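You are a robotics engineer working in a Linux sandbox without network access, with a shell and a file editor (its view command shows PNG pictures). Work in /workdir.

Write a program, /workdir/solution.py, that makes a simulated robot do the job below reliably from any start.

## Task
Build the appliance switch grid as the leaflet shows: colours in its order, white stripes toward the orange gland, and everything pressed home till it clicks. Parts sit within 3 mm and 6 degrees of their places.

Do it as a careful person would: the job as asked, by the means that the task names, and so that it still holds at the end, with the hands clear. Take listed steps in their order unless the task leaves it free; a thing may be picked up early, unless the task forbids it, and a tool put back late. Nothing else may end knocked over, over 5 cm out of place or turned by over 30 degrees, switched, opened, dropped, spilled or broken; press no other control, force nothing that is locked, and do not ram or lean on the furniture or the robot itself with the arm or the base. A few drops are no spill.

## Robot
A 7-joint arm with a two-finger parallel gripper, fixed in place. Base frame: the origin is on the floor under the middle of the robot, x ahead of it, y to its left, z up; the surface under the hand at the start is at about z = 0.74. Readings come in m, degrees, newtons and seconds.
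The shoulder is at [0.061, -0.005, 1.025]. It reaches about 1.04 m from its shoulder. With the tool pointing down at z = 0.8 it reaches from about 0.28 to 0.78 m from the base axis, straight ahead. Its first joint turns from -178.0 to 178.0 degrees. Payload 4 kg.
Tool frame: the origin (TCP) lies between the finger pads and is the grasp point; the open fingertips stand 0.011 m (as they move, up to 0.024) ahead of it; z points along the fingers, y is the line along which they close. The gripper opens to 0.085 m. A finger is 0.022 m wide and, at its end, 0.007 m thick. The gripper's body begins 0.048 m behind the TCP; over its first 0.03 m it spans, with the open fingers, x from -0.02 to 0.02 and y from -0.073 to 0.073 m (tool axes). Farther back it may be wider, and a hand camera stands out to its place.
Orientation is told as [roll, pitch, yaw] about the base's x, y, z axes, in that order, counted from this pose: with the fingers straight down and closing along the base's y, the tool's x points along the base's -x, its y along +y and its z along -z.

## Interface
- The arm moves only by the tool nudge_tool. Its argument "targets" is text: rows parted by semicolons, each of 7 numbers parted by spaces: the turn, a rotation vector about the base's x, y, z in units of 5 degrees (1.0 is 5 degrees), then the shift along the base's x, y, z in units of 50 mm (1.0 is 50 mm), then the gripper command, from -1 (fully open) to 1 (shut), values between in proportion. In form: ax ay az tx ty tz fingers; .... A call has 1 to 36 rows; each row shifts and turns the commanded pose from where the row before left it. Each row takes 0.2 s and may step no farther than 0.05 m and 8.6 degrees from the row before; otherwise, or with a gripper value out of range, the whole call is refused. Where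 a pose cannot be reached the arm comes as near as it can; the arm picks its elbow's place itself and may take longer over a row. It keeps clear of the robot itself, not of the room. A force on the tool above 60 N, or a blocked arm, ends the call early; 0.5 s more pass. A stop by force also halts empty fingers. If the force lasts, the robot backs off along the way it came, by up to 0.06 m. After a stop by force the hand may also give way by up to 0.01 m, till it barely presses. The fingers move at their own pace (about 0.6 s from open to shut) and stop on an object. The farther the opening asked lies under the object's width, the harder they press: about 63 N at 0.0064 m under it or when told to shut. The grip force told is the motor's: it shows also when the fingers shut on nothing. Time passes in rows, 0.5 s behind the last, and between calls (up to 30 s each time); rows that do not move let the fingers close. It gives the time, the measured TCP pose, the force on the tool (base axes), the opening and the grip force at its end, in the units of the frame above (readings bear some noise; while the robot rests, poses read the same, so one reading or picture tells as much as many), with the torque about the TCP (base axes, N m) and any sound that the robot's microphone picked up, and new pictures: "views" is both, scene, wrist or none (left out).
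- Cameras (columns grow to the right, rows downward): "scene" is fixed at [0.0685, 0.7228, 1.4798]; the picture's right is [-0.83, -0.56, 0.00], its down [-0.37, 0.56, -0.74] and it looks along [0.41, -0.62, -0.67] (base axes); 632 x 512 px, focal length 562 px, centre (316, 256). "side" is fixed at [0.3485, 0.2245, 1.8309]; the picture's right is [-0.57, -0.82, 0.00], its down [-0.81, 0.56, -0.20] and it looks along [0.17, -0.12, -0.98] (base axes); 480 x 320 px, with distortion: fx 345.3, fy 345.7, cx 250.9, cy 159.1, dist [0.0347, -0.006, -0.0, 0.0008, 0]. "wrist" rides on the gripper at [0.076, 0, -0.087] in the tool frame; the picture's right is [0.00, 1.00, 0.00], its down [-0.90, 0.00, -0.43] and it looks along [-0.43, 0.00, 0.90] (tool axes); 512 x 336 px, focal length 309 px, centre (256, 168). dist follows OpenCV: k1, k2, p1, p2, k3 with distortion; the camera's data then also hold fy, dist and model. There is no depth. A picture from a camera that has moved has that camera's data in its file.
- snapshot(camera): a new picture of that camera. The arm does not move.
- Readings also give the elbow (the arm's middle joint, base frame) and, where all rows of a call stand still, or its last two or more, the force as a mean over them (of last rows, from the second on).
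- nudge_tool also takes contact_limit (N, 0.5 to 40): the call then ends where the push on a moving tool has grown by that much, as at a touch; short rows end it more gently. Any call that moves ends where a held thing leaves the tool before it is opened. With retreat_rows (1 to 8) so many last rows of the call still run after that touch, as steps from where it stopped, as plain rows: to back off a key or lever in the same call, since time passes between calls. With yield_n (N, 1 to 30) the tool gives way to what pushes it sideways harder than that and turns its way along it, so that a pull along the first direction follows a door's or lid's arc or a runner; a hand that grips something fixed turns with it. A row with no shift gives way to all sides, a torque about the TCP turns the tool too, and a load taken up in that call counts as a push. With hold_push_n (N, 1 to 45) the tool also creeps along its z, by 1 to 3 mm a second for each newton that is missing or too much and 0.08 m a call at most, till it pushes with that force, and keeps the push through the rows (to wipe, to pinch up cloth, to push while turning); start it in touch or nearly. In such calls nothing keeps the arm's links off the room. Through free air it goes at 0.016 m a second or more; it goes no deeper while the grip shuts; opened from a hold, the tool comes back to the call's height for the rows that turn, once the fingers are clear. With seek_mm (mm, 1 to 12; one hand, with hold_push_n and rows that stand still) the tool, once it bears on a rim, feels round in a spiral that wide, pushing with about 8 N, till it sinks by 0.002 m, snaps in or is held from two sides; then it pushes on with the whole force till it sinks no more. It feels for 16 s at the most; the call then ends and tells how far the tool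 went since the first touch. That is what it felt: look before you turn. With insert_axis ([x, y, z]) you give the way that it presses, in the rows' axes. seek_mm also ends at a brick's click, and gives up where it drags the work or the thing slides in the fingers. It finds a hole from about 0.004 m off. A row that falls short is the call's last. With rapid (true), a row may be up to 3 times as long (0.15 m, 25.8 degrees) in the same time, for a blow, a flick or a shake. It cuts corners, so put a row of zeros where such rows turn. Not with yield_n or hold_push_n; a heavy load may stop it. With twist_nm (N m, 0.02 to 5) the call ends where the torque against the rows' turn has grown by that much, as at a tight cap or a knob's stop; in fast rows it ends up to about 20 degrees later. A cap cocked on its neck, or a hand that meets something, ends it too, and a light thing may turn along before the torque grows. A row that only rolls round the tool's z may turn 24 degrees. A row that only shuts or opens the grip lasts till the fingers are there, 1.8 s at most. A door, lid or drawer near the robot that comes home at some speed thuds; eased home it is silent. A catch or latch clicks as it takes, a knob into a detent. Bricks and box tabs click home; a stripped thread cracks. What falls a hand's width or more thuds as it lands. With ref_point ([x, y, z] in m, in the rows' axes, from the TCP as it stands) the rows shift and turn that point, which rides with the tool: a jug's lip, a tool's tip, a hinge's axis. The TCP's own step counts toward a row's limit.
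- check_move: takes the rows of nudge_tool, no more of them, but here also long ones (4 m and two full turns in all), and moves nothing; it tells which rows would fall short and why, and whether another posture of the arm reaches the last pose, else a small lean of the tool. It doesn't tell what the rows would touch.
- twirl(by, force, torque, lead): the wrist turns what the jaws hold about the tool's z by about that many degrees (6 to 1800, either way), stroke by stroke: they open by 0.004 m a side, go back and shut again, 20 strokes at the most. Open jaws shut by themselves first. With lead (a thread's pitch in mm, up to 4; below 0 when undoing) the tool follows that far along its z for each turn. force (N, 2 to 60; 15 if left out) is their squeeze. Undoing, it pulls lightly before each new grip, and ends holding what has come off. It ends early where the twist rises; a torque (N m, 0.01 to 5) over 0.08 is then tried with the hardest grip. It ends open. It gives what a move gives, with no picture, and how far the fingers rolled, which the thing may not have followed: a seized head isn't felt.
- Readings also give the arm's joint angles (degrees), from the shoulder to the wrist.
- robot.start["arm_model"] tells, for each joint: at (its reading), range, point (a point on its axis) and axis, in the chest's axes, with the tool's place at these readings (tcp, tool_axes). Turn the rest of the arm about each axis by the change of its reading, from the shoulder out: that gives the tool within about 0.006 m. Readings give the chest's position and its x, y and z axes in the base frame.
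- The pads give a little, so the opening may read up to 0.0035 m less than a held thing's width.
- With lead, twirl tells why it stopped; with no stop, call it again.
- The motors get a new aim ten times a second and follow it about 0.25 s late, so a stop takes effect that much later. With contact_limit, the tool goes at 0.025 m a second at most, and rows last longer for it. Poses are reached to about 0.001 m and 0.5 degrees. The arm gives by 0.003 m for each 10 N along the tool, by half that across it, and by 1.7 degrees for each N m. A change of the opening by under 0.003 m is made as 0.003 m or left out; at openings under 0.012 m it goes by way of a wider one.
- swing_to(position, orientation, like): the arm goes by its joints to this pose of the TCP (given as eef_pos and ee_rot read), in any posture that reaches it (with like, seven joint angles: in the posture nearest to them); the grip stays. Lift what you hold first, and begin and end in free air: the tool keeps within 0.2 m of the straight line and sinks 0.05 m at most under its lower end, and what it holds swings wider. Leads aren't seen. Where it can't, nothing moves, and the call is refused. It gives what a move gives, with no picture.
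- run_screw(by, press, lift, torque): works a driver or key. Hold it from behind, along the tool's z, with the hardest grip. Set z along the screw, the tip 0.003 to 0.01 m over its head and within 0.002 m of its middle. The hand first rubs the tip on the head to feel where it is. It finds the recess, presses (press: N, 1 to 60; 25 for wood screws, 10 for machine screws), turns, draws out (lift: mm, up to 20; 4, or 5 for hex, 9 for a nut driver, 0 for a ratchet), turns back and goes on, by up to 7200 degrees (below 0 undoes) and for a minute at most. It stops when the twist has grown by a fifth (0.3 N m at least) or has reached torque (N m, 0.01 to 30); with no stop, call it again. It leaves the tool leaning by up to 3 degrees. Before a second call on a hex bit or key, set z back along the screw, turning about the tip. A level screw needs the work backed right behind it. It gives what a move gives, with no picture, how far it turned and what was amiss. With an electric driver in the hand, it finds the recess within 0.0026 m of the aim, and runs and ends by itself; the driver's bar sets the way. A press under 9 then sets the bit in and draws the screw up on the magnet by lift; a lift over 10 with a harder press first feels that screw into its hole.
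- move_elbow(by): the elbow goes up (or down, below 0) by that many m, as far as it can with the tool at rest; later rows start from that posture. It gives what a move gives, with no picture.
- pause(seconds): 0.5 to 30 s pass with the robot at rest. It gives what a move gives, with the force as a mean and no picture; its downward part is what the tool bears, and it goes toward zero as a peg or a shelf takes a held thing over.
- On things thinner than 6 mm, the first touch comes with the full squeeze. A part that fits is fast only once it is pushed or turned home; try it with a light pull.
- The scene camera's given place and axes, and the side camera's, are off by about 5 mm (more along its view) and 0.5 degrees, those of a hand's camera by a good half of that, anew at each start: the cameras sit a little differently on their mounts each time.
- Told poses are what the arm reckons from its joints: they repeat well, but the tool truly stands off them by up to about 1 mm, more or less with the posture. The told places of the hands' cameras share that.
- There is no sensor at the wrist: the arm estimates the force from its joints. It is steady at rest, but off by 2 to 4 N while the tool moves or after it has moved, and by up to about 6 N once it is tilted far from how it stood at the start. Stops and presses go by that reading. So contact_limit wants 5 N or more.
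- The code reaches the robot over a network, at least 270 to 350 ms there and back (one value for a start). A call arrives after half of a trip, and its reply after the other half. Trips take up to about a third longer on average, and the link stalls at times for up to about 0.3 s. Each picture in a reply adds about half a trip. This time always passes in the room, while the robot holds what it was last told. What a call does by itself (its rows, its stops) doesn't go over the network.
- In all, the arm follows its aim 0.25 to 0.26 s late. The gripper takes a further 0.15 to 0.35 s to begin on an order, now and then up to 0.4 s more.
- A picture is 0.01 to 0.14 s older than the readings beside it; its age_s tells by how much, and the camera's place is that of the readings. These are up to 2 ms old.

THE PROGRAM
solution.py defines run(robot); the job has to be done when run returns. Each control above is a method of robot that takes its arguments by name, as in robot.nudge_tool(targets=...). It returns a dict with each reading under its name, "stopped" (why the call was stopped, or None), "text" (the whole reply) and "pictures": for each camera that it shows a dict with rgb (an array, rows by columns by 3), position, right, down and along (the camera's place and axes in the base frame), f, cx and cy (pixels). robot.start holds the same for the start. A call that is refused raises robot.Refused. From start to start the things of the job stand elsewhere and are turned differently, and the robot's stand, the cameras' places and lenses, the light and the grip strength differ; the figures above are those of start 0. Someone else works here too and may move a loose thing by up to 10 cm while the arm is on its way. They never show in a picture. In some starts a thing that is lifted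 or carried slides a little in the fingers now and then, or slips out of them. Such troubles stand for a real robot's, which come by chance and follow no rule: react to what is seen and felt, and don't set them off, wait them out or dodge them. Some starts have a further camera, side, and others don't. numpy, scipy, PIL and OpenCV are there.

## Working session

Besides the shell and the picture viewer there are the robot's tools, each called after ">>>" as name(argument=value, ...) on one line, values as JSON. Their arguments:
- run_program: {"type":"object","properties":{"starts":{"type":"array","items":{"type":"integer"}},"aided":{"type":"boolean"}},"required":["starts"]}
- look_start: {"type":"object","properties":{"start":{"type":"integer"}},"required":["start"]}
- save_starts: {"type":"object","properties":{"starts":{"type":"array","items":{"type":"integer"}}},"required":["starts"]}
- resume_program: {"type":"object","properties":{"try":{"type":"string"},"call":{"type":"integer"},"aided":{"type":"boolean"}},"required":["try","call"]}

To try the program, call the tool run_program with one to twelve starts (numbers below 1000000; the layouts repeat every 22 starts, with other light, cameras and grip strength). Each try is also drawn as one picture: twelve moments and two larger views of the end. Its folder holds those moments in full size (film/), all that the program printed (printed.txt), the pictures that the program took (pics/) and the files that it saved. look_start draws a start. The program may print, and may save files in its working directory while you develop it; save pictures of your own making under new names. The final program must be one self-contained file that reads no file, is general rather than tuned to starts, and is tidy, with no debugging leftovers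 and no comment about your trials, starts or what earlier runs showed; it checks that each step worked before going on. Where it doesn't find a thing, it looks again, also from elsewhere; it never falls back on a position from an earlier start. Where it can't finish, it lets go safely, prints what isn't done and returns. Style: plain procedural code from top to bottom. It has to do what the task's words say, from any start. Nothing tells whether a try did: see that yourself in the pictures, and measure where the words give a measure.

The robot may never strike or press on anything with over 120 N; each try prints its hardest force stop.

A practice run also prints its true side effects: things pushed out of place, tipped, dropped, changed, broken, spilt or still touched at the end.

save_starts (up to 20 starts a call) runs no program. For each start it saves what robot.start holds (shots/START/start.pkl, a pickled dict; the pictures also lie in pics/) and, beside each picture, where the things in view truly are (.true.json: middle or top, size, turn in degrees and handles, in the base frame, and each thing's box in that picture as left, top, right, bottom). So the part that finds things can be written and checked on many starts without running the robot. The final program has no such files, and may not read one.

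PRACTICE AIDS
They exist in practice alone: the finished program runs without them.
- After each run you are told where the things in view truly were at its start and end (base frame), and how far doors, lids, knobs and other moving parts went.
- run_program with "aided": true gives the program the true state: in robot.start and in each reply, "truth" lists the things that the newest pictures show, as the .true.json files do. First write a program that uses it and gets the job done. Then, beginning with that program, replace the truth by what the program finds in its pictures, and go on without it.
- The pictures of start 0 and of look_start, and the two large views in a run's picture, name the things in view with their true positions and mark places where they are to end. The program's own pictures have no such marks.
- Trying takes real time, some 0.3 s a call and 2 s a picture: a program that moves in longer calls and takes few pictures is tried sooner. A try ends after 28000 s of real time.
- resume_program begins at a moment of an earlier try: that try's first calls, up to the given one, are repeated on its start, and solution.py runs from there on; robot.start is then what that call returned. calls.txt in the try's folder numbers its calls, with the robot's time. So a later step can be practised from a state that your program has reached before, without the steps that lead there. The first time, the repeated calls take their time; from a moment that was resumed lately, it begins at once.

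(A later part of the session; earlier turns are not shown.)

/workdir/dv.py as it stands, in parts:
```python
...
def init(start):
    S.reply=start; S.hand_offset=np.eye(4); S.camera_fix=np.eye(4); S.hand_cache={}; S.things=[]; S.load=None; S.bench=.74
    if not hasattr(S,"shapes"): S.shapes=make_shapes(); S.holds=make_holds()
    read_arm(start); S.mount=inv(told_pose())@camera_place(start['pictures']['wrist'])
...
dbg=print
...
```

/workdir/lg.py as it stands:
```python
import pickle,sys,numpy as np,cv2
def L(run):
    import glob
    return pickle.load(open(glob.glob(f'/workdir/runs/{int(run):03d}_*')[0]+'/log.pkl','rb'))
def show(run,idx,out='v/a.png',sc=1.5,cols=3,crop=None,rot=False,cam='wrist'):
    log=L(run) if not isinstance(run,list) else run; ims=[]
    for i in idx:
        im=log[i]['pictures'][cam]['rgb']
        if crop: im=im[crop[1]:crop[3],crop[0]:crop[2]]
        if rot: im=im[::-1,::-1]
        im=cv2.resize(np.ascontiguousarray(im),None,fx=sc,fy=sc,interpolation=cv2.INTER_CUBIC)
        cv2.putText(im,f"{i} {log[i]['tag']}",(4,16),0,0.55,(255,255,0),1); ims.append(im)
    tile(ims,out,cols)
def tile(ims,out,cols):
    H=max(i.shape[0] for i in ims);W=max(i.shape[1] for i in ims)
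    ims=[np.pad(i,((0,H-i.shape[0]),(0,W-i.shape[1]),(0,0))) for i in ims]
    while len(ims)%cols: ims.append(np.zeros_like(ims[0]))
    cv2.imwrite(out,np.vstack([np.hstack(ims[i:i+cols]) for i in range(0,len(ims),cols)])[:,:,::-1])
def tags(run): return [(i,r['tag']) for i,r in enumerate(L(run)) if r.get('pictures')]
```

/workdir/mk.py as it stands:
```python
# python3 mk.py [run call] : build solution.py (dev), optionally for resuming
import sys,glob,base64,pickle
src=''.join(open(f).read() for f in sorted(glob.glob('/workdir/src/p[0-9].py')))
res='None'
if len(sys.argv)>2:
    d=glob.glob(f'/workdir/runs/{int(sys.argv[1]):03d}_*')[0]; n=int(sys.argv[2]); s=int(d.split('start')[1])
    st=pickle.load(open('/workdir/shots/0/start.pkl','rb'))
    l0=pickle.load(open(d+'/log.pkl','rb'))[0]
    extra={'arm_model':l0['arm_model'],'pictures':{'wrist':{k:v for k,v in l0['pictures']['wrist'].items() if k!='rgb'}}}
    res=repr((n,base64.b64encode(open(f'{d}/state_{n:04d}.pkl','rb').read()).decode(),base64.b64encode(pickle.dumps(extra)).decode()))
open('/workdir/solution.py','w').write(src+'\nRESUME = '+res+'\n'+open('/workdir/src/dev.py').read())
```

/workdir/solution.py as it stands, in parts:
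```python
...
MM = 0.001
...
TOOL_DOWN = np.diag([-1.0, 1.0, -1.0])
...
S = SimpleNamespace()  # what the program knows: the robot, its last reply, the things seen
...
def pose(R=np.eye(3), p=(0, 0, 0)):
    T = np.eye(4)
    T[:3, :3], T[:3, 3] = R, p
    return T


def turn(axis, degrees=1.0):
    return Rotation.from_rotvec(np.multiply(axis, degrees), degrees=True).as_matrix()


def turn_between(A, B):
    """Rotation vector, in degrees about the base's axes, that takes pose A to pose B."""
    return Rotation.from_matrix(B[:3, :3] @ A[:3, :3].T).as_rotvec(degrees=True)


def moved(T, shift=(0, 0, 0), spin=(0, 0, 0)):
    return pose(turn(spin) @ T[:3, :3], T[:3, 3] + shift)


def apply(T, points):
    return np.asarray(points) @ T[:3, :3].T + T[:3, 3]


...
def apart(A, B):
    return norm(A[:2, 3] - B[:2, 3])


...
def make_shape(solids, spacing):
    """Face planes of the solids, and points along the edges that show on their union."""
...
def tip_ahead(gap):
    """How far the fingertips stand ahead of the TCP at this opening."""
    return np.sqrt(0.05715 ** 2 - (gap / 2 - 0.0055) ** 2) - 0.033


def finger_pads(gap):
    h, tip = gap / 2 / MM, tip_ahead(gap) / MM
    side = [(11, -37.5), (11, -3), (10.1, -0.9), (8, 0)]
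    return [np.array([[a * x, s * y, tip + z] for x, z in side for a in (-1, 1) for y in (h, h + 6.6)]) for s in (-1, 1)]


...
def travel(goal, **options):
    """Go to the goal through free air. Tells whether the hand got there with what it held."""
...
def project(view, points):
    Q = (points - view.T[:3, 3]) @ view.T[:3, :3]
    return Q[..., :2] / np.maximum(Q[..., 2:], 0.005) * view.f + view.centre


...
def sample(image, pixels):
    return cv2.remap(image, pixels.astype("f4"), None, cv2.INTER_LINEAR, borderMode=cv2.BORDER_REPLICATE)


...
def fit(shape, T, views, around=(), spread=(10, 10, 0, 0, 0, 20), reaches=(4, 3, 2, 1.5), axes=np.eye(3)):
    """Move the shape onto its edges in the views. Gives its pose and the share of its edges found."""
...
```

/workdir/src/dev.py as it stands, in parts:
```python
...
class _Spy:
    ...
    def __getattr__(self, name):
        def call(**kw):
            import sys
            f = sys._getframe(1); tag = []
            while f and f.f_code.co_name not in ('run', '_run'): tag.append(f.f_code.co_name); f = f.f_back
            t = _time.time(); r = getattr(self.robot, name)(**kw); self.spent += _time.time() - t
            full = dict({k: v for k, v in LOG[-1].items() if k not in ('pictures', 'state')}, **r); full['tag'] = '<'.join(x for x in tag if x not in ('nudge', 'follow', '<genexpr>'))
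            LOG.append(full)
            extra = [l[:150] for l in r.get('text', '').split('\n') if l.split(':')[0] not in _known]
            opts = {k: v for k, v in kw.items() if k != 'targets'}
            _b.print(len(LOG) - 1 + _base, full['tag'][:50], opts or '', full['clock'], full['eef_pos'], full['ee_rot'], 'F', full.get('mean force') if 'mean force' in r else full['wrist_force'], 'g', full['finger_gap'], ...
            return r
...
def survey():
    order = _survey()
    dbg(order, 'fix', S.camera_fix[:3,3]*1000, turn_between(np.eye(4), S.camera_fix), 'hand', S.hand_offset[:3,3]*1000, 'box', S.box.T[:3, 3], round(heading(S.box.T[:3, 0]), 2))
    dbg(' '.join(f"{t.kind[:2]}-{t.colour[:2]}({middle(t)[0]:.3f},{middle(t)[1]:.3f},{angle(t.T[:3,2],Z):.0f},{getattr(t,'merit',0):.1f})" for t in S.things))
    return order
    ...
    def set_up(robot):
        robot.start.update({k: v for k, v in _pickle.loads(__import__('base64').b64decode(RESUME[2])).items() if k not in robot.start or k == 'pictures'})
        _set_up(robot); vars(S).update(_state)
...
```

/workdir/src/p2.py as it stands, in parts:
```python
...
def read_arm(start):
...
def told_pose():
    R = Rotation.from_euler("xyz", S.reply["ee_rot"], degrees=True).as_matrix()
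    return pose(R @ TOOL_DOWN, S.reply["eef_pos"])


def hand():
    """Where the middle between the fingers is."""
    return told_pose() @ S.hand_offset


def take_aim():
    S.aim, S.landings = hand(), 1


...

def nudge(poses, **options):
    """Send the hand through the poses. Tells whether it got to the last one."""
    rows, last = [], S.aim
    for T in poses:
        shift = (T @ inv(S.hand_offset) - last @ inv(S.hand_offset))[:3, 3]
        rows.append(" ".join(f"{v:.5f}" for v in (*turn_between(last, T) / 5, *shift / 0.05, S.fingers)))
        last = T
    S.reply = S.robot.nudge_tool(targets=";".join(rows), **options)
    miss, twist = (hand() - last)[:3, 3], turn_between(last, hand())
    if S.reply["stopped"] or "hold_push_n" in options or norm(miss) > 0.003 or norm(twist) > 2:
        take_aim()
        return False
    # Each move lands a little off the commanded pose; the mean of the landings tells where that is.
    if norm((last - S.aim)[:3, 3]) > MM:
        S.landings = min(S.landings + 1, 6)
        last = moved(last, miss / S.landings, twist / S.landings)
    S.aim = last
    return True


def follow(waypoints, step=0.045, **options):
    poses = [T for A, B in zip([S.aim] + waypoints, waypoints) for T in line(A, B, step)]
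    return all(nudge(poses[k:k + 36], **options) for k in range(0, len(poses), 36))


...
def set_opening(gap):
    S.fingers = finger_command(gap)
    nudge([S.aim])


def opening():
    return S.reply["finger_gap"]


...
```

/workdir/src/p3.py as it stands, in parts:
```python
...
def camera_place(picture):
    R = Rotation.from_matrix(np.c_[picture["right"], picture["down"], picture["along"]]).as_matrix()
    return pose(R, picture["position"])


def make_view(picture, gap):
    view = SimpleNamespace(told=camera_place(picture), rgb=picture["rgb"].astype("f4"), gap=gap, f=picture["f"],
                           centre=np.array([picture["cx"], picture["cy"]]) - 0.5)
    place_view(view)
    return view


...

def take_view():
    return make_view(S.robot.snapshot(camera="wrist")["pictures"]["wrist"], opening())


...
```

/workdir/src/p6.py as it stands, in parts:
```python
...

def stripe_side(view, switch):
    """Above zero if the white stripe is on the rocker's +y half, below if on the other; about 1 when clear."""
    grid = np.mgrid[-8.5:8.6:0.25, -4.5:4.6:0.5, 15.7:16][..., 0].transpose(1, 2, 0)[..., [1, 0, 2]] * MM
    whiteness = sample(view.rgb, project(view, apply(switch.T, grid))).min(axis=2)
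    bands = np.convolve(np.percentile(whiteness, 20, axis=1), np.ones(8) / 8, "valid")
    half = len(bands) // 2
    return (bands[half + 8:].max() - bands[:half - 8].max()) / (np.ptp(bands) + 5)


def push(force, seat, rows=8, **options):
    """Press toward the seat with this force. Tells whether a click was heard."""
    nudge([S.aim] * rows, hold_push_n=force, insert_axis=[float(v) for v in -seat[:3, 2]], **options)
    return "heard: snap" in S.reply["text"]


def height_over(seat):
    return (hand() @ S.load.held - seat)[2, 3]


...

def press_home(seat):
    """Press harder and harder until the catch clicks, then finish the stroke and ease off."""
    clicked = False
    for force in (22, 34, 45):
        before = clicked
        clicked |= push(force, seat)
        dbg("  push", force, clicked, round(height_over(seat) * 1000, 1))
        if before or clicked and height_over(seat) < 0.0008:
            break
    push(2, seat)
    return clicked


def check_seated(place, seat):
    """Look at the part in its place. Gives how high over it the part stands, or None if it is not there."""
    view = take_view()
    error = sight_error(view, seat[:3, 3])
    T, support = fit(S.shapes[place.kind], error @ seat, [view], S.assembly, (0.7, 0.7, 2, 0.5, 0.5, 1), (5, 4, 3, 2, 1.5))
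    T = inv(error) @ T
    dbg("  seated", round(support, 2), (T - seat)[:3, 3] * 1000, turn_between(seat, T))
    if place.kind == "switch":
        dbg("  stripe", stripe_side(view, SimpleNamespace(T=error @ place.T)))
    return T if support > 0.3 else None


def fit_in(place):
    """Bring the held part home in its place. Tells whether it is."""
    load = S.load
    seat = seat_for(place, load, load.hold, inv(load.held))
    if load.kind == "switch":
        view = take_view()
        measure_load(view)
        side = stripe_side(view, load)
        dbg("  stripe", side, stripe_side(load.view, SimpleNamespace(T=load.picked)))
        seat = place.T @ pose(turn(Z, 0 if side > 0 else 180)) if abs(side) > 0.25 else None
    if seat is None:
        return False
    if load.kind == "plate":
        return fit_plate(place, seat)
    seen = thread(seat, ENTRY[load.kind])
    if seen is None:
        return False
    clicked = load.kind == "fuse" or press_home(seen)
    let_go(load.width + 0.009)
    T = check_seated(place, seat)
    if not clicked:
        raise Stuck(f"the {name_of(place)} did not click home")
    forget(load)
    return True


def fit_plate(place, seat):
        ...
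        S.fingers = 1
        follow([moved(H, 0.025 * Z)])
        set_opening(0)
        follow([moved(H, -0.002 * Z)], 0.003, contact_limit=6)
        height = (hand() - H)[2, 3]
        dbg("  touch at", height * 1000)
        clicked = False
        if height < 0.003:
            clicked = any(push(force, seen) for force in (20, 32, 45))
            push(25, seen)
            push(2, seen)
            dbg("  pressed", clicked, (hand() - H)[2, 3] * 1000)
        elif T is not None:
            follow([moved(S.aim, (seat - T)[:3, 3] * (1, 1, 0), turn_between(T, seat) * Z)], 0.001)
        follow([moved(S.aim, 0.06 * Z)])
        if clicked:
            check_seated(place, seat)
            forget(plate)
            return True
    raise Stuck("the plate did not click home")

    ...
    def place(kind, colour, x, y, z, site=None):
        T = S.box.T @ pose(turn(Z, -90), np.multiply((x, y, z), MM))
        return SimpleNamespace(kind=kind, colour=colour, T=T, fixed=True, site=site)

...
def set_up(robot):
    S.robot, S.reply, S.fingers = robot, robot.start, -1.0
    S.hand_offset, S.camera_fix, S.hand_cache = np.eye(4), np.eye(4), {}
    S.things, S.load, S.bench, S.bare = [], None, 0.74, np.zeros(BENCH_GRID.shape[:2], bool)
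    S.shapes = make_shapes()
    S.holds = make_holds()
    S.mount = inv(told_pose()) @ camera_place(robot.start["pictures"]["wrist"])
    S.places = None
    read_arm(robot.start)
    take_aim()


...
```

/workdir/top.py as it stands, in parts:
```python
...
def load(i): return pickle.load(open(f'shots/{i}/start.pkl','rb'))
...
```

```bash
cd /workdir && python3 - <<'EOF'
p='/workdir/src/p2.py'; s=open(p).read()
s=s.replace('''    """Where the middle between the fingers is."""
    return told_pose() @ S.hand_offset


def take_aim():
    S.aim, S.landings = hand(), 1
''','''    """Where the middle between the fingers is, in the frame of the camera's pictures."""
    return moved(told_pose(), S.bias) @ S.hand_offset


def force():
    return np.array(S.reply.get("mean force") or S.reply["wrist_force"])
''')
s=s.replace('''        shift = (T @ inv(S.hand_offset) - last @ inv(S.hand_offset))[:3, 3]
''','''        shift = (T - last)[:3, 3]
''')
s=s.replace('''    miss, twist = (hand() - last)[:3, 3], turn_between(last, hand())
    if S.reply["stopped"] or "hold_push_n" in options or norm(miss) > 0.003 or norm(twist) > 2:
        take_aim()
        return False
    # Each move lands a little off the commanded pose; the mean of the landings tells where that is.
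    if norm((last - S.aim)[:3, 3]) > MM:
        S.landings = min(S.landings + 1, 6)
        last = moved(last, miss / S.landings, twist / S.landings)
    S.aim = last
    return True
''','''    arrived = not S.reply["stopped"] and norm((hand() - last)[:3, 3]) < 0.004 and norm(turn_between(last, hand())) < 2
    S.aim = last if arrived else hand()
    return arrived
''')
s=s.replace('''        take_aim()
''','''        S.aim = hand()
''')
open(p,'w').write(s)
p='/workdir/src/p3.py'; s=open(p).read()
s=s.replace('''def take_view():
    return make_view(S.robot.snapshot(camera="wrist")["pictures"]["wrist"], opening())
''','''def learn_mount(picture):
    """From all pictures so far: the camera's told place on the hand, and the bias of the hand's readings."""
    R = camera_place(picture)[:3, :3] @ S.mount[:3, :3].T
    S.sightings.append(np.c_[R, np.eye(3), np.subtract(picture["position"], S.reply["eef_pos"])])
    rows = np.vstack(S.sightings + [0.25 * np.eye(3, 7, 3)])
    S.mount[:3, 3], S.bias = np.linalg.lstsq(rows[:, :6], rows[:, 6], rcond=None)[0].reshape(2, 3)


def take_view():
    """A picture from the hand at rest in free air. Later moves count from the pose that it shows."""
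    picture = S.robot.snapshot(camera="wrist")["pictures"]["wrist"]
    learn_mount(picture)
    view = make_view(picture, opening())
    S.aim = view.hand
    return view
''')
open(p,'w').write(s)
p='/workdir/src/p6.py'; s=open(p).read()
s=s.replace('''    S.places = None
    read_arm(robot.start)
    take_aim()''','''    S.sightings, S.bias, S.aim, S.places = [], np.zeros(3), told_pose(), None
    read_arm(robot.start)''')
open(p,'w').write(s)
p='/workdir/src/dev.py'; s=open(p).read()
s=s.replace("'hand', S.hand_offset[:3,3]*1000,","'hand', S.hand_offset[:3,3]*1000, 'mount', S.mount[:3,3]*1000, 'bias', S.bias*1000,")
s=s.replace("opts = {k: v for k, v in kw.items() if k != 'targets'}","opts = {k: (np.round(v, 2).tolist() if isinstance(v, list) else v) for k, v in kw.items() if k not in ('targets', 'camera', 'position', 'orientation', 'like')}")
s=s.replace("extra = [l[:150] for","extra = [l[:70] for")
s=s.replace("f.f_code.co_name not in ('run', '_run')","f.f_code.co_name not in ('run', '_run', 'install')")
open(p,'w').write(s)
EOF
sed -i 's/S.things=\[\]; S.load=None; S.bench=.74/S.things=[]; S.load=None; S.bench=.74; S.bias=np.zeros(3)/' dv.py
python3 mk.py 15 42 && cat >> solution.py <<'EOF'

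def _run(robot):
    set_up(robot); S.aim = hand(); S.fingers = 1
    out = (S.aim[:3, 3] - S.shoulder) * (1, 1, 0); out /= norm(out)
    def P(f, k):
        a = -Z - k * out; a /= norm(a)
        nudge([S.aim] * 8, hold_push_n=f, insert_axis=a.tolist()); dbg(f, k, force(), S.reply['eef_pos'], S.reply['ee_rot'], S.reply['ft_torque'], 'snap' in S.reply['text'])
    follow([moved(S.aim, (0, 0.002, 0))]); dbg(force())
    for k in (0, .3, .6):
        P(20, k); P(2, k)
    P(30, .5); P(38, .5); P(45, .5); P(45, .5); P(2, .5); P(2, .5)
    set_opening(.07); follow([moved(S.aim, .04 * Z)]); dbg(S.reply['eef_pos'])
EOF
```

```text
(no output)
```

>>> resume_program(try="015_start1", call=55)

```text
start 1: the program ran to its end; ended at 180 s after 15 calls; force stops 0; side effects: none; picture: runs/017_start1/film.png
truly, at the start (base frame, m): brown fuse middle [0.77, -0.083, 0.753], turned -90.0 degrees; brown fuse middle [0.77, -0.173, 0.753], turned -90.0 degrees; black fuse middle [0.77, -0.038, 0.753], turned -90.0 degrees; red fuse middle [0.77, -0.128, 0.753], turned -90.0 degrees; grid frame middle [0.476, 0.393, 0.745], turned 149.0 degrees; grid frame middle [0.645, 0.317, 0.745], turned -9.0 degrees; washer switch middle [0.556, -0.211, 0.752], turned -175.0 degrees; fridge switch middle [0.408, 0.007, 0.752], turned 99.0 degrees; hood switch middle [0.551, 0.125, 0.752], turned -11.0 degrees; hob switch middle [0.657, -0.308, 0.752], turned 115.0 degrees; fuse holder middle [0.704, 0.008, 0.752], turned -92.0 degrees; fuse holder middle [0.492, 0.03, 0.752], turned -25.0 degrees; fuse holder middle [0.786, 0.042, 0.752], turned 70.0 degrees; fuse holder middle [0.561, -0.06, 0.752], turned -1.0 degrees; fuse cap middle [0.858, 0.473,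 0.748], turned -15.0 degrees; fuse cap middle [0.727, 0.389, 0.748], turned -175.0 degrees
truly, at the end (base frame, m): grid frame middle [0.7, 0.15, 0.791], turned 90.0 degrees; grid frame middle [0.645, 0.317, 0.745], turned -9.0 degrees; washer switch middle [0.556, -0.211, 0.752], turned -175.0 degrees; fridge switch middle [0.408, 0.007, 0.752], turned 99.0 degrees; hood switch middle [0.551, 0.125, 0.752], turned -11.0 degrees; hob switch middle [0.657, -0.308, 0.752], turned 115.0 degrees; fuse holder middle [0.704, 0.008, 0.752], turned -92.0 degrees; fuse holder middle [0.492, 0.03, 0.752], turned -25.0 degrees; fuse holder middle [0.786, 0.042, 0.752], turned 70.0 degrees; fuse holder middle [0.561, -0.06, 0.752], turned -1.0 degrees; fuse cap middle [0.858, 0.473, 0.748], turned -15.0 degrees; fuse cap middle [0.727, 0.389, 0.748], turned -175.0 degrees; fuse cap middle [0.551, 0.264, 0.748], turned 95.0 degrees; fuse cap middle [0.848, 0.578, 0.748], turned -109.0 degrees; cover plate middle [0.655, 0.522, 0.773], turned -90.0 degrees; leaflet middle [0.968, 0.169, 0.873], turned -79.0 degrees
```

```bash
cd /workdir && cat runs/017*/out.txt
```

```text
[43] [2.6 1.5 0.6]
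[44] 20 0 [-3.57  0.42 15.75] [0.699, 0.1501, 0.8054] [0.1, 0.5, -179.9] [0.27, 0.49, -0.19] False
[45] 2 0 [0.58 0.98 4.6 ] [0.6986, 0.1498, 0.8057] [0.2, 0.5, -179.9] [0.34, 0.13, -0.17] False
[46] 20 0.3 [ 1.68  0.76 16.14] [0.6983, 0.1496, 0.8057] [0.1, 1.1, -179.9] [0.27, 0.39, -0.2] False
[47] 2 0.3 [1.14 0.62 5.44] [0.6987, 0.1498, 0.8062] [0.2, 0.6, -179.9] [0.26, 0.06, -0.19] False
[48] 20 0.6 [ 7.86  2.14 12.94] [0.6975, 0.1497, 0.8055] [0.0, 1.7, -179.9] [0.23, 0.33, -0.18] False
[49] 2 0.6 [2.84 1.2  5.27] [0.698, 0.1494, 0.8064] [0.2, 0.8, -179.9] [0.28, -0.02, -0.19] False
[50] 30 0.5 [ 7.38  3.01 20.34] [0.6973, 0.1496, 0.8054] [0.0, 2.3, -179.9] [0.1, 0.12, -0.19] False
[51] 38 0.5 [10.88  4.08 34.27] [0.697, 0.1496, 0.8051] [-0.2, 3.2, -179.9] [0.03, 0.01, -0.26] False
[52] 45 0.5 [13.7   4.91 40.35] [0.6974, 0.1496, 0.8038] [-0.4, 4.1, -180.0] [0.08, 0.06, -0.16] True
[53] 45 0.5 [ 6.74  3.24 25.8 ] [0.6966, 0.1498, 0.8032] [-0.6, 7.3, 180.0] [-0.04, 0.11, -0.18] False
[54] 2 0.5 [1.12 1.32 1.39] [0.6966, 0.1498, 0.8032] [-0.5, 7.3, 180.0] [0.03, 0.14, -0.18] False
[55] 2 0.5 [0.93 1.02 1.5 ] [0.6966, 0.1498, 0.8032] [-0.5, 7.3, 180.0] [0.03, 0.12, -0.18] False
[57] [0.6971, 0.1499, 0.8428]
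[57] real time 48 in calls 43 pictures 0
```

```bash
cd /workdir && python3 - <<'EOF'
p='/workdir/src/p2.py'; s=open(p).read()
old=s[s.index('def nudge(poses'):s.index('def follow(')]
s=s.replace(old,'''def send(steps, **options):
    """Move the commanded pose by these (turn, shift) steps."""
    rows = [" ".join(f"{v:.5f}" for v in (*spin / 5, *shift / 0.05, S.fingers)) for spin, shift in steps]
    S.reply = S.robot.nudge_tool(targets=";".join(rows), **options)


def nudge(poses, **options):
    """Send the hand through the poses. Tells whether it got to the last one."""
    send([(turn_between(A, B), (B - A)[:3, 3]) for A, B in zip([S.aim] + poses, poses)], **options)
    last, now = poses[-1], hand()
    arrived = not S.reply["stopped"] and norm((now - last)[:3, 3]) < 0.004 and norm(turn_between(last, now)) < 2
    S.aim = last if arrived else now
    return arrived


''')
open(p,'w').write(s)
p='/workdir/src/p6.py'; s=open(p).read()
old=s[s.index('def press_home('):s.index('def check_seated(')]
s=s.replace(old,'''def press(stroke):
    """From a light touch, press straight down, harder each time, until a click. Tells whether there was one.

    The arm is springy: each step also takes out the side force and the lean that the last one caused.
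    The press ends if the hand sinks well beyond the stroke, as when the part slides in the fingers.
    """
    start, idle, total = hand(), force(), np.zeros((2, 3))
    outward = (start[:3, 3] - S.shoulder) * (1, 1, 0) / apart(start, pose(p=S.shoulder))
    goals, clicked = [14, 24, 33, 41, 47, 52, 54], False
    while goals and start[2, 3] - hand()[2, 3] < stroke + 0.004:
        goal, felt = goals.pop(0), force() - idle
        down = (goal - felt[2]) * 0.45 * MM
        step = np.array([turn_between(hand(), start) + down / MM * 0.1 * np.cross(Z, outward),
                         felt * (1, 1, 0) * 0.4 * MM - down * (Z + 0.25 * outward)])
        send([step / 3] * 3 + [0 * step] * 2)
        total += step
        dbg("  push", goal, force() - idle, (hand() - start)[:3, 3] * 1000, turn_between(start, hand()), "snap" in S.reply["text"], S.reply["stopped"] or "")
        if S.reply["stopped"]:
            break
        if "heard: snap" in S.reply["text"] and not clicked:
            goals, clicked = [min(goal + 3, 45)], True
    total[1] -= (hand() - start)[2, 3] * Z
    if not S.reply["stopped"]:
        send([-total / 3] * 3)
    S.aim = hand()
    dbg("  eased", force() - idle, (hand() - start)[:3, 3] * 1000)
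    return clicked


''')
s=s.replace('clicked = load.kind == "fuse" or press_home(seen)','clicked = load.kind == "fuse" or press(height_over(seen))')
s=s.replace('''            clicked = any(push(force, seen) for force in (20, 32, 45))
            push(25, seen)
            push(2, seen)
            dbg("  pressed", clicked, (hand() - H)[2, 3] * 1000)
''','''            clicked = press(height)
''')
open(p,'w').write(s)
EOF
python3 mk.py 15 42 && cat >> solution.py <<'EOF'

def _run(robot):
    set_up(robot); S.aim = hand(); S.fingers = 1
    follow([moved(S.aim, (0, 0.002, 0))]); dbg(force())
    press(.002)
    set_opening(.07); follow([moved(S.aim, .04 * Z)]); dbg(S.reply['eef_pos'])
EOF
```

```text
(no output)
```

>>> resume_program(try="015_start1", call=55)

```text
start 1: the program ran to its end; ended at 161 s after 10 calls; force stops 0; side effects: none; picture: runs/018_start1/film.png
truly, at the start (base frame, m): brown fuse middle [0.77, -0.083, 0.753], turned -90.0 degrees; brown fuse middle [0.77, -0.173, 0.753], turned -90.0 degrees; black fuse middle [0.77, -0.038, 0.753], turned -90.0 degrees; red fuse middle [0.77, -0.128, 0.753], turned -90.0 degrees; grid frame middle [0.476, 0.393, 0.745], turned 149.0 degrees; grid frame middle [0.645, 0.317, 0.745], turned -9.0 degrees; washer switch middle [0.556, -0.211, 0.752], turned -175.0 degrees; fridge switch middle [0.408, 0.007, 0.752], turned 99.0 degrees; hood switch middle [0.551, 0.125, 0.752], turned -11.0 degrees; hob switch middle [0.657, -0.308, 0.752], turned 115.0 degrees; fuse holder middle [0.704, 0.008, 0.752], turned -92.0 degrees; fuse holder middle [0.492, 0.03, 0.752], turned -25.0 degrees; fuse holder middle [0.786, 0.042, 0.752], turned 70.0 degrees; fuse holder middle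 [0.561, -0.06, 0.752], turned -1.0 degrees; fuse cap middle [0.858, 0.473, 0.748], turned -15.0 degrees; fuse cap middle [0.727, 0.389, 0.748], turned -175.0 degrees
truly, at the end (base frame, m): grid frame middle [0.7, 0.15, 0.791], turned 90.0 degrees; grid frame middle [0.645, 0.317, 0.745], turned -9.0 degrees; washer switch middle [0.556, -0.211, 0.752], turned -175.0 degrees; fridge switch middle [0.408, 0.007, 0.752], turned 99.0 degrees; hood switch middle [0.551, 0.125, 0.752], turned -11.0 degrees; hob switch middle [0.657, -0.308, 0.752], turned 115.0 degrees; fuse holder middle [0.704, 0.008, 0.752], turned -92.0 degrees; fuse holder middle [0.492, 0.03, 0.752], turned -25.0 degrees; fuse holder middle [0.786, 0.042, 0.752], turned 70.0 degrees; fuse holder middle [0.561, -0.06, 0.752], turned -1.0 degrees; fuse cap middle [0.858, 0.473, 0.748], turned -15.0 degrees; fuse cap middle [0.727, 0.389, 0.748], turned -175.0 degrees; fuse cap middle [0.551, 0.264, 0.748], turned 95.0 degrees; fuse cap middle [0.848, 0.578, 0.748], turned -109.0 degrees; cover plate middle [0.655, 0.522, 0.773], turned -90.0 degrees; leaflet middle [0.968, 0.169, 0.873], turned -79.0 degrees
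```

```bash
cd /workdir && cat runs/018*/out.txt
```

```text
[43] [2.4 1.1 0.7]
[44]   push 14 [-0.56 -0.31  4.92] [-0.1  0.4 -2. ] [0.1 0.4 0. ] False 
[45]   push 24 [-2.7  -0.21 15.74] [ 0.2  0.3 -2.1] [0.1 0.4 0. ] False 
[46]   push 33 [ 1.95  0.65 23.16] [-0.2  0.3 -2.2] [0.1 0.2 0. ] False 
[47]   push 41 [-2.76 -0.16 33.97] [ 0.1  0.4 -2.3] [-0.   0.2  0.1] False 
[48]   push 47 [-0.72  0.5  39.78] [ 0.1  0.3 -3.4] [-0.2 -0.1  0.1] True 
[49]   push 45 [-1.13 -0.49 43.48] [ 0.1  0.4 -3.4] [-0.2 -0.1  0.1] False 
[50]   eased [0.5 1.1 2.8] [ 0.1  0.3 -3.3]
[52] [0.6978, 0.1499, 0.8432]
[52] real time 24 in calls 21 pictures 0
```

```bash
cd /workdir && sed -i 's/(goal - felt\[2\]) \* 0.45 \* MM/(goal - felt[2]) * 0.52 * MM/' src/p6.py && python3 mk.py
```

```text
(no output)
```

>>> run_program(starts=[1])

```text
start 1: the program ran to its end; ended at 346 s after 150 calls; force stops 0; side effects: gs switch1 is still touched; picture: runs/019_start1/film.png
truly, at the start (base frame, m): brown fuse middle [0.77, -0.083, 0.753], turned -90.0 degrees; brown fuse middle [0.77, -0.173, 0.753], turned -90.0 degrees; black fuse middle [0.77, -0.038, 0.753], turned -90.0 degrees; red fuse middle [0.77, -0.128, 0.753], turned -90.0 degrees; grid frame middle [0.476, 0.393, 0.745], turned 149.0 degrees; grid frame middle [0.645, 0.317, 0.745], turned -9.0 degrees; washer switch middle [0.556, -0.211, 0.752], turned -175.0 degrees; fridge switch middle [0.408, 0.007, 0.752], turned 99.0 degrees; hood switch middle [0.551, 0.125, 0.752], turned -11.0 degrees; hob switch middle [0.657, -0.308, 0.752], turned 115.0 degrees; fuse holder middle [0.704, 0.008, 0.752], turned -92.0 degrees; fuse holder middle [0.492, 0.03, 0.752], turned -25.0 degrees; fuse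 holder middle [0.786, 0.042, 0.752], turned 70.0 degrees; fuse holder middle [0.561, -0.06, 0.752], turned -1.0 degrees; fuse cap middle [0.858, 0.473, 0.748], turned -15.0 degrees; fuse cap middle [0.727, 0.389, 0.748], turned -175.0 degrees
truly, at the end (base frame, m): grid frame middle [0.7, 0.15, 0.791], turned 90.0 degrees; grid frame middle [0.64, 0.15, 0.791], turned -90.0 degrees; washer switch middle [0.7, 0.192, 0.793], turned -91.0 degrees; fridge switch middle [0.46, 0.341, 0.885], turned 130.0 degrees; hood switch middle [0.551, 0.125, 0.752], turned -11.0 degrees; hob switch middle [0.657, -0.308, 0.752], turned 115.0 degrees; fuse holder middle [0.704, 0.008, 0.752], turned -92.0 degrees; fuse holder middle [0.492, 0.03, 0.752], turned -25.0 degrees; fuse holder middle [0.786, 0.042, 0.752], turned 70.0 degrees; fuse holder middle [0.561, -0.06, 0.752], turned -1.0 degrees; fuse cap middle [0.858, 0.473, 0.748], turned -15.0 degrees; fuse cap middle [0.727, 0.389, 0.748], turned -175.0 degrees; fuse cap middle [0.551, 0.264, 0.748], turned 95.0 degrees; fuse cap middle [0.848, 0.578, 0.748], turned -109.0 degrees; cover plate middle [0.655, 0.522, 0.773], turned -90.0 degrees
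```

```bash
cd /workdir; grep -v "push\|eased" runs/019*/out.txt | cut -c1-200
```

```text
[42] fuses [0.42 1.31 0.42 0.08] ['brown', 'red', 'brown', 'black']
[42] ['green', 'blue', 'yellow', 'red'] fix [1.17 0.52 1.18] [-0.08 -0.24  0.01] hand [ 0.56  0.02 -0.05] mount [ 76.19   0.01 -86.64] bias [-0.32 -1.29 -0.02] box [0.67 0.15 0.74] -0.06
[42] bo-mi(0.670,0.149,0,0.0) le-wh(0.951,0.164,60,0.0) ra-br(0.770,-0.107,0,0.0) st-br(0.655,0.521,0,0.0) sw-gr(0.555,-0.212,85,1.7) sw-re(0.656,-0.309,85,1.6) ho-wh(0.704,0.007,85,1.5) ho-wh(0.561,-
[42] ===== 2 frame grey clock 120.0
[45] grey frame [0.48 0.39 0.74] tilt 0 grip 61 0 0.03 final
[47] last look 0.78 0.9
[47]   shift [-0.02 -0.1   0.  ] turn [ 0.   0.  -0.1]
[50]   miss [ 0.32  0.05 -0.1 ] gap 0.0612
[53]   load 0.63 [-0.27 -0.07  0.2 ] [-0.03 -0.55  0.04]
[53]   sight [ 0.07  0.18 -0.16 -0.   -0.04 -0.03] 453
[55]   touch at 1.8 [-0.23 -0.4 ]
[64]   sight [ 0.31  0.03 -0.04  0.   -0.01 -0.02] 585
[64]   seated 0.69 [ 0.13 -0.01  0.32] [ 0.06 -0.46 -0.3 ]
[64] ===== 3 frame grey clock 163.4
[67] grey frame [0.64 0.32 0.74] tilt 0 grip 61 0 0.1 final
[69] last look 0.79 0.92
[69]   shift [-0.01 -0.35  0.  ] turn [ 0.    0.   -0.14]
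[72]   miss [-0.03  0.04 -0.23] gap 0.0612
[75]   load 0.63 [-0.4  -0.07  0.41] [-0.01  0.14  0.09]
[75]   sight [ 0.11  0.45  0.05 -0.   -0.01 -0.12] 542
[77]   touch at 1.1 [0.04 0.09]
[84]   sight [ 0.06  0.08  0.03 -0.03  0.01 -0.12] 686
[84]   seated 0.66 [-0.02 -0.09  0.47] [-0.05  0.77  0.16]
[84] ===== 4 switch green clock 199.0
[87] green switch [ 0.55 -0.21  0.75] tilt 85 grip 26 15 0.88 (array([0.46, 0.34, 0.76]), 0, 70)
[89] last look 0.76 0.82
[89]   shift [-0.36 -0.02  0.  ] turn [ 0.  -0.  -0.4]
[92]   miss [ 1.08  0.03 -0.31] gap 0.0261
[95]   load 0.78 [-2.7  -0.13  1.79] [ 0.02 -0.3  -0.1 ]
[97]   down at [-0.23  0.68 -0.58]
[102] green switch [0.46 0.34 0.76] tilt 0 grip 26 0 0.18 final
[105] last look 0.78 0.86
[105]   shift [-0.02 -0.69  0.  ] turn [0.   0.   0.43]
[108]   miss [ 0.4  -0.01 -0.81] gap 0.0261
[110]   load 0.76 [-0.3  -0.01  1.6 ] [0.04 0.93 0.02]
[110]   stripe 0.3236344589022048 0.33545484318546237
[113]   load 0.68 [ 0.37 -0.05 -0.2 ] [ 0.07  0.16 -0.02]
[113]   sight [ 0.02 -0.23 -0.05  0.01  0.04  0.02] 906
[115]   touch at 15.3 [0.7 0. ]
[124]   sight [ 0.01 -0.04  0.17  0.01  0.03  0.01] 979
[124]   seated 0.75 [-0.25 -0.06  0.25] [-0.11  0.24 -0.69]
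[124]   stripe 0.5311829428346151
[124] ===== 5 switch blue clock 285.7
[127] blue switch [0.41 0.01 0.75] tilt 85 grip 26 15 0.92 (array([0.46, 0.34, 0.76]), 0, 70)
[129] last look 0.82 0.8
[129]   shift [-0.64  0.08  0.  ] turn [ 0.   0.  -0.4]
[132]   miss [ 0.55 -0.45 -0.39] gap 0.0261
[135]   load 0.79 [-2.43 -0.1   1.93] [ 0.01 -0.67 -0.1 ]
[137]   down at [ 0.36 -0.73 -0.67]
[142] blue switch [0.46 0.34 0.76] tilt 0 grip 26 0 0.18 final
[144] last look 0.78 0.82
[144]   shift [-0.03 -0.68  0.  ] turn [0.   0.   0.87]
[147]   miss [-0.85 -0.66 -0.15] gap 0.0261
[149]   load 0.79 [-0.16 -0.04  1.23] [ 0.06  0.76 -0.02]
[149]   stripe 0.21300021467526079 0.15203545629640822
[149] Stopped: holding.
[150] real time 292 in calls 251 pictures 42
```

```bash
cd /workdir && grep "push\|eased" runs/019*/out.txt | sed -n 12,30p; sed -n '92,94p;107,110p;115,116p' runs/019*/moves.txt | cut -c1-200; python3 -c "
from lg import *
l=L(19)
ims=[]
for i in (89,95,102,105,110,124,129,135,142,144,149):
    im=l[i]['pictures']['wrist']['rgb'][110:270,176:336]; im=cv2.resize(np.ascontiguousarray(im),None,fx=3,fy=3,interpolation=cv2.INTER_CUBIC); cv2.putText(im,str(i),(4,16),0,0.55,(255,255,0),1); ims.append(im)
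tile(ims,'v/a.png',4)"
```

```text
[116]   push 14 [ 1.17 -0.02  7.12] [-0.3  0.1 -0.6] [-0.1 -0.1  0.1] False 
[117]   push 24 [3.38 0.36 9.64] [-0.9  0.1 -6.6] [-0.4   0.6   0.31] False 
[118]   push 33 [ 0.89 -0.06 21.55] [-0.3  0.5 -9.1] [-0.19  0.8   0.02] False 
[119]   push 41 [ 2.43  0.69 25.22] [ -0.7   0.3 -15.9] [-0.2   0.4   0.01] True 
[120]   push 44 [ 0.62 -0.04 36.74] [ -0.7   0.4 -16. ] [-0.3   0.4  -0.09] False 
[121]   eased [ 2.1  0.1 -1.1] [ -0.8   0.4 -16. ]
92 send<set_opening<pick_up  217.2 [0.5781, -0.2087, 0.7681] [0.2, -15.2, -174.8] F [-1.28, 0.47, 0.87] g 0.0261 78.5 q [-16, 60, 5, 62, 1, 71, 24] ['stops so far: 1']
93 send<pick_up  218.4 [0.5772, -0.2083, 0.8179] [0.2, -15.2, -174.8] F [0.6, 1.3, 0.1] g 0.0261 78.3 q [-16, 56, 5, 60, 1, 77, 24] ['stops so far: 1']
94 send<travel<put_down  225.1 [0.4502, 0.3522, 0.8335] [0.5, 69.9, 130.8] F [-0.3, -0.3, 0.0] g 0.0261 78.6 q [91, 77, 47, 68, 16, 77, -119] ['stops so far: 1']
107 send<pick_up {'contact_limit': 8} 251.6 [0.4601, 0.3414, 0.7896] [0.1, -0.3, -49.9] F [0.4, 0.4, 1.5] g 0.0383 0.1 q [39, 45, -1, 88, 2, 45, 87] ['stops so far: 1']
108 send<set_opening<pick_up  253.2 [0.4603, 0.3414, 0.7906] [0.1, -0.3, -49.9] F [0.12, 0.59, 2.9] g 0.0261 78.2 q [39, 45, -1, 88, 2, 45, 87] ['stops so far: 1']
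109 send<pick_up  254.5 [0.4602, 0.3413, 0.8397] [0.1, -0.3, -49.9] F [0.7, 1.1, 0.0] g 0.0261 78.7 q [39, 41, -2, 86, 2, 52, 87] ['stops so far: 1']
110 take_view<fit_in  254.5 [0.4602, 0.3413, 0.8397] [0.1, -0.3, -49.9] F [0.7, 1.1, 0.0] g 0.0261 78.7 q [39, 41, -2, 86, 2, 52, 87] ['taken']
115 send<thread<fit_in {'contact_limit': 7} 272.4 [0.7012, 0.1921, 0.8383] [0.3, -1.2, 89.5] F [0.9, -0.2, 1.2] g 0.0261 78.7 q [30, 64, 45, 46, -41, 81, -89] ['stops so far: 1', 'stopped in row 8: th
116 send<press<fit_in  274.4 [0.7009, 0.1922, 0.8377] [0.2, -1.1, 89.6] F [2.07, -0.22, 8.32] g 0.0261 78.7 q [30, 64, 45, 46, -41, 80, -89] ['stops so far: 1']
```

View /workdir/v/a.png

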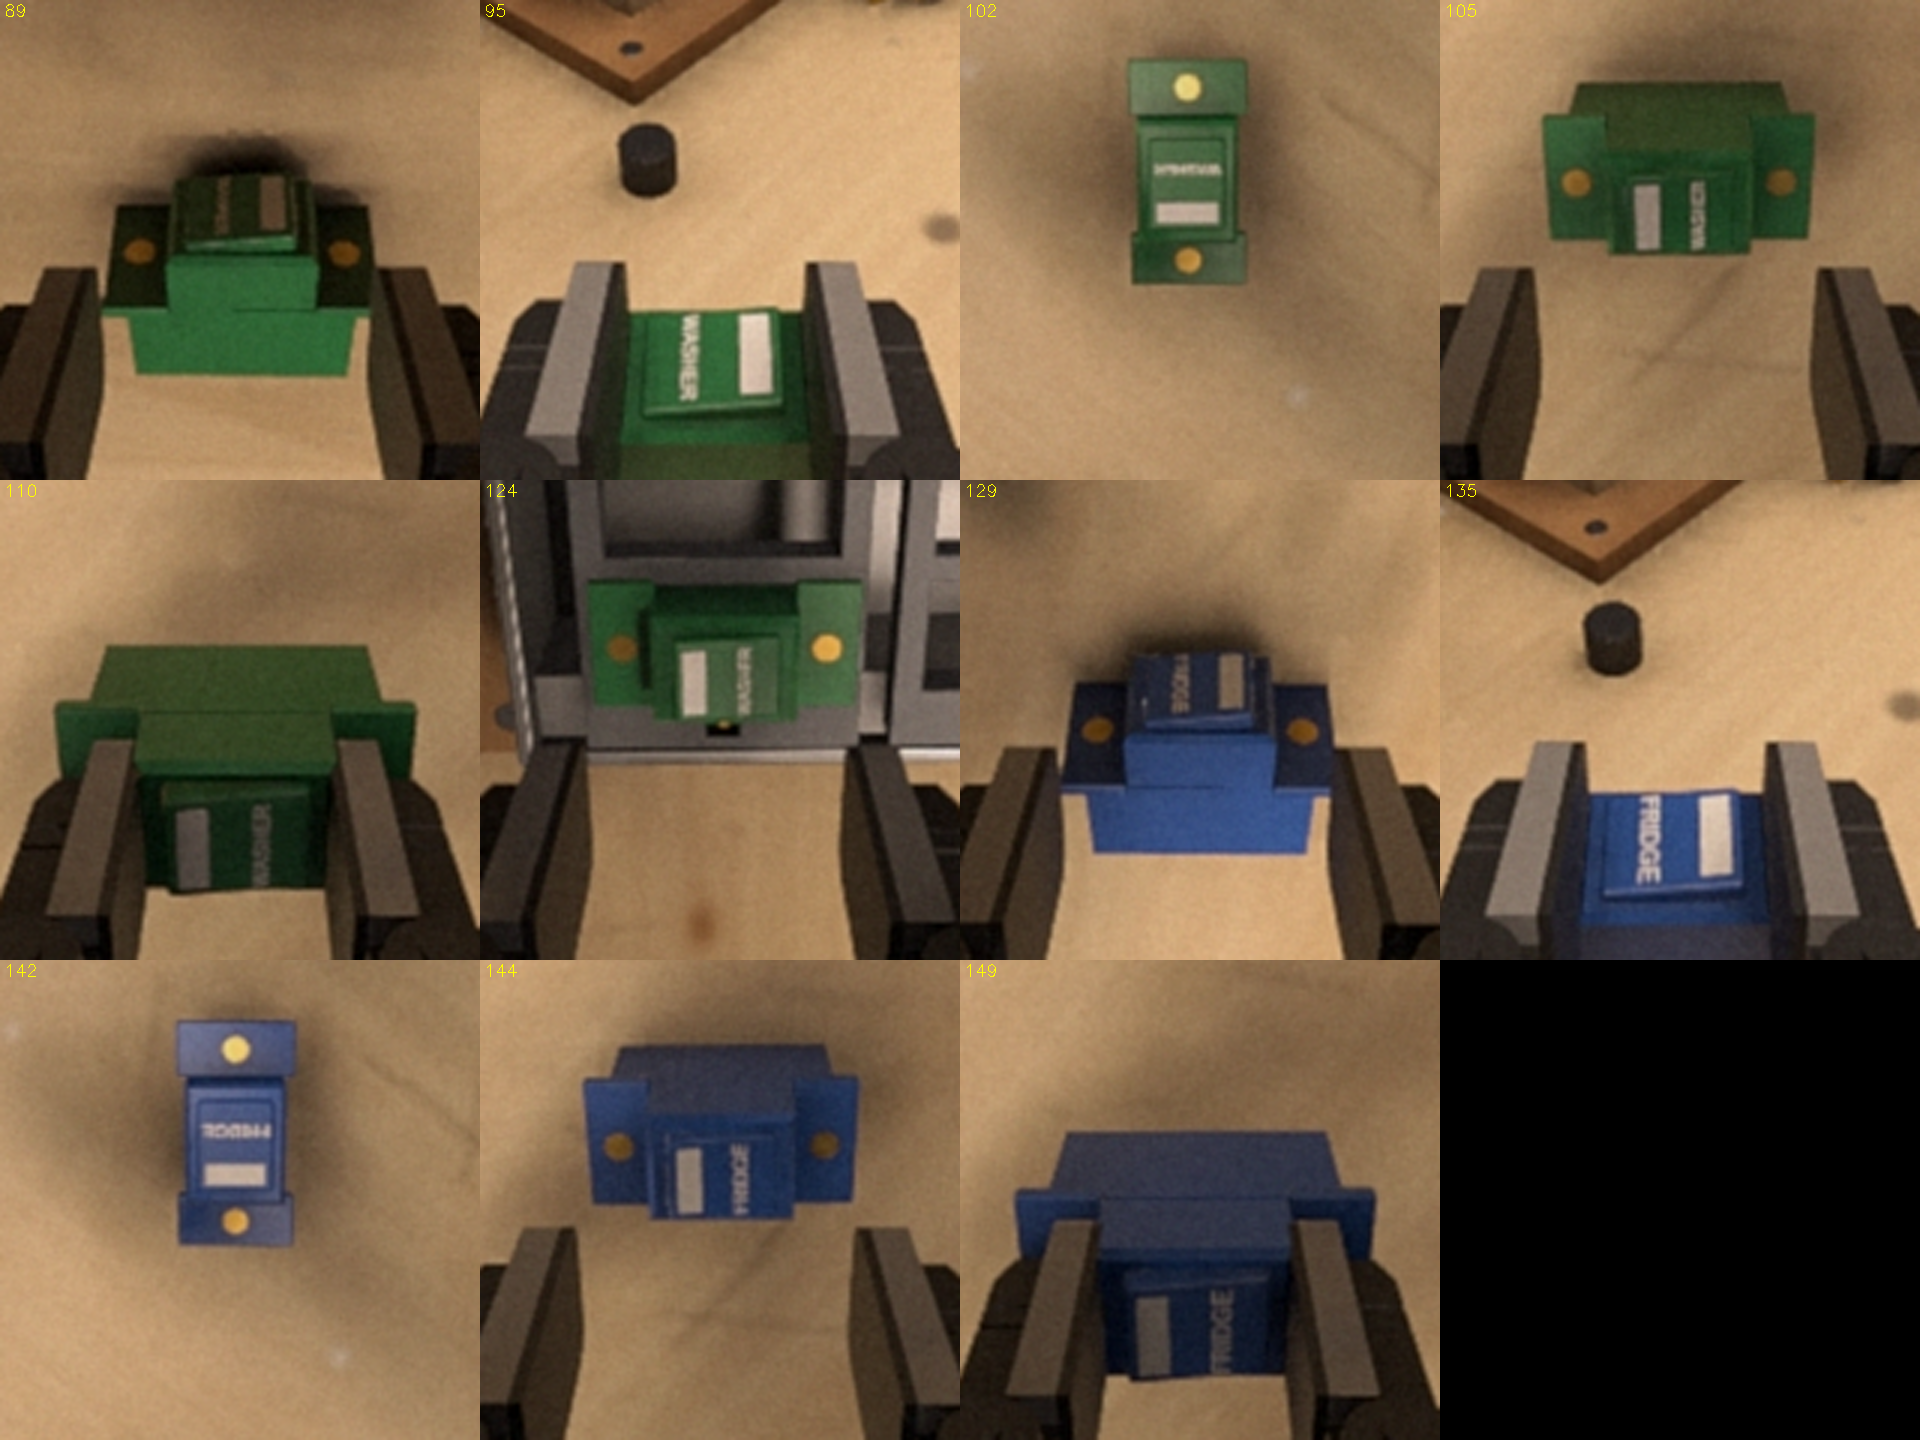

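```bash
cd /workdir && grep -n -m2 -B1 "stops so far" runs/019*/moves.txt | cut -c1-260; python3 - <<'EOF'
p='/workdir/src/p6.py'; s=open(p).read()
old=s[s.index('def stripe_side('):s.index('def push(')]
s=s.replace(old,'''def stripe_side(view, T):
    """How much whiter the rocker of the switch at T is at its +y end than at its -y end, as a logarithm."""
    patch = np.mgrid[-4:4.1:0.5, 5:7.1:0.5, 16:17][..., 0].transpose(1, 2, 0) * MM
    ends = [sample(view.rgb, project(view, apply(T, patch * (1, side, 1)))).min(axis=2).mean() for side in (1, -1)]
    return np.log((ends[0] + 4) / (ends[1] + 4))


''')
s=s.replace("stripe_side(view, SimpleNamespace(T=error @ place.T))","stripe_side(view, error @ place.T)")
s=s.replace("side = stripe_side(view, load)","side = stripe_side(view, load.T)").replace("stripe_side(load.view, SimpleNamespace(T=load.picked))","stripe_side(load.view, load.picked)")
open(p,'w').write(s)
EOF
python3 mk.py 19 124 && cat >> solution.py <<'EOF'

def _run(robot):
    set_up(robot); S.aim = hand(); S.fingers = -1
    follow([moved(S.aim, .05 * Z)]); v = take_view(); dbg(S.reply['joint angles'])
    for k in range(2):
        S.reply = S.robot.move_elbow(by=0.2); dbg(S.reply['joint angles'], S.reply['clock'], (hand() - v.hand)[:3, 3] * 1000, turn_between(v.hand, hand()), S.reply['text'].split('\n')[-1])
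    H = pose(turn(Z, 180) @ TOOL_DOWN, (0.46, 0.34, S.bench))
    for gap in (0, .026, .061, .085):
        set_opening(gap); travel(moved(H, (tip_ahead(gap) + .02) * Z)); v = take_view()
        v.fingers[:] = 0; F, s = fit(make_shape(finger_pads(v.gap), 1), v.hand, [v], spread=(2, 1, 2, 0, 0, 0), axes=v.hand[:3, :3])
        follow([moved(S.aim, -.015 * Z)]); follow([moved(S.aim, -.009 * Z)], .003, contact_limit=6)
        z = hand()[2, 3]; f = force(); follow([moved(S.aim, -.004 * Z)])
        dbg(gap, opening(), 'pads', (inv(v.hand) @ F)[:3, 3] * 1000, 'tips over bench', (z - tip_ahead(opening()) - S.bench) * 1000, f, (hand()[2, 3] - tip_ahead(opening()) - S.bench) * 1000, force())
        follow([moved(S.aim, .03 * Z)])
EOF
```

```text
60-60 send<press<fit_in  158.2 [0.6991, 0.1498, 0.8044] [0.2, 0.8, 179.7] F [-2.17, 0.51, 44.62] g 0.0612 79.0 q [16, 59, 7, 53, -7, 66, -9] ['heard: snap']
61:61 send<press<fit_in  160.5 [0.6992, 0.1498, 0.804] [0.2, 0.3, 179.7] F [0.04, 0.47, 43.91] g 0.0612 78.2 q [16, 60, 7, 52, -7, 67, -9] ['stops so far: 1', 'stopped in row 5: the arm was blocked; the commanded pose is now the m']
62:62 send<set_opening<let_go<fit_in  162.3 [0.6992, 0.1498, 0.804] [0.2, 0.3, 179.7] F [-0.51, 0.63, 0.25] g 0.0699 0.1 q [16, 60, 7, 52, -7, 67, -9] ['stops so far: 1']
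```

>>> resume_program(try="019_start1", call=124)

```text
start 1: the program ran to its end; ended at 335 s after 33 calls; force stops 0; side effects: none; picture: runs/020_start1/film.png
truly, at the start (base frame, m): brown fuse middle [0.77, -0.083, 0.753], turned -90.0 degrees; brown fuse middle [0.77, -0.173, 0.753], turned -90.0 degrees; black fuse middle [0.77, -0.038, 0.753], turned -90.0 degrees; red fuse middle [0.77, -0.128, 0.753], turned -90.0 degrees; grid frame middle [0.476, 0.393, 0.745], turned 149.0 degrees; grid frame middle [0.645, 0.317, 0.745], turned -9.0 degrees; washer switch middle [0.556, -0.211, 0.752], turned -175.0 degrees; fridge switch middle [0.408, 0.007, 0.752], turned 99.0 degrees; hood switch middle [0.551, 0.125, 0.752], turned -11.0 degrees; hob switch middle [0.657, -0.308, 0.752], turned 115.0 degrees; fuse holder middle [0.704, 0.008, 0.752], turned -92.0 degrees; fuse holder middle [0.492, 0.03, 0.752], turned -25.0 degrees; fuse holder middle [0.786, 0.042, 0.752], turned 70.0 degrees; fuse holder middle [0.561, -0.06, 0.752], turned -1.0 degrees; fuse cap middle [0.858, 0.473, 0.748], turned -15.0 degrees; fuse cap middle [0.727, 0.389, 0.748], turned -175.0 degrees
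truly, at the end (base frame, m): grid frame middle [0.7, 0.15, 0.791], turned 90.0 degrees; grid frame middle [0.64, 0.15, 0.791], turned -90.0 degrees; washer switch middle [0.7, 0.192, 0.793], turned -91.0 degrees; fridge switch middle [0.408, 0.007, 0.752], turned 99.0 degrees; hood switch middle [0.551, 0.125, 0.752], turned -11.0 degrees; hob switch middle [0.657, -0.308, 0.752], turned 115.0 degrees; fuse holder middle [0.704, 0.008, 0.752], turned -92.0 degrees; fuse holder middle [0.492, 0.03, 0.752], turned -25.0 degrees; fuse holder middle [0.786, 0.042, 0.752], turned 70.0 degrees; fuse holder middle [0.561, -0.06, 0.752], turned -1.0 degrees; fuse cap middle [0.858, 0.473, 0.748], turned -15.0 degrees; fuse cap middle [0.727, 0.389, 0.748], turned -175.0 degrees; fuse cap middle [0.551, 0.264, 0.748], turned 95.0 degrees; fuse cap middle [0.848, 0.578, 0.748], turned -109.0 degrees; cover plate middle [0.655, 0.522, 0.773], turned -90.0 degrees
```

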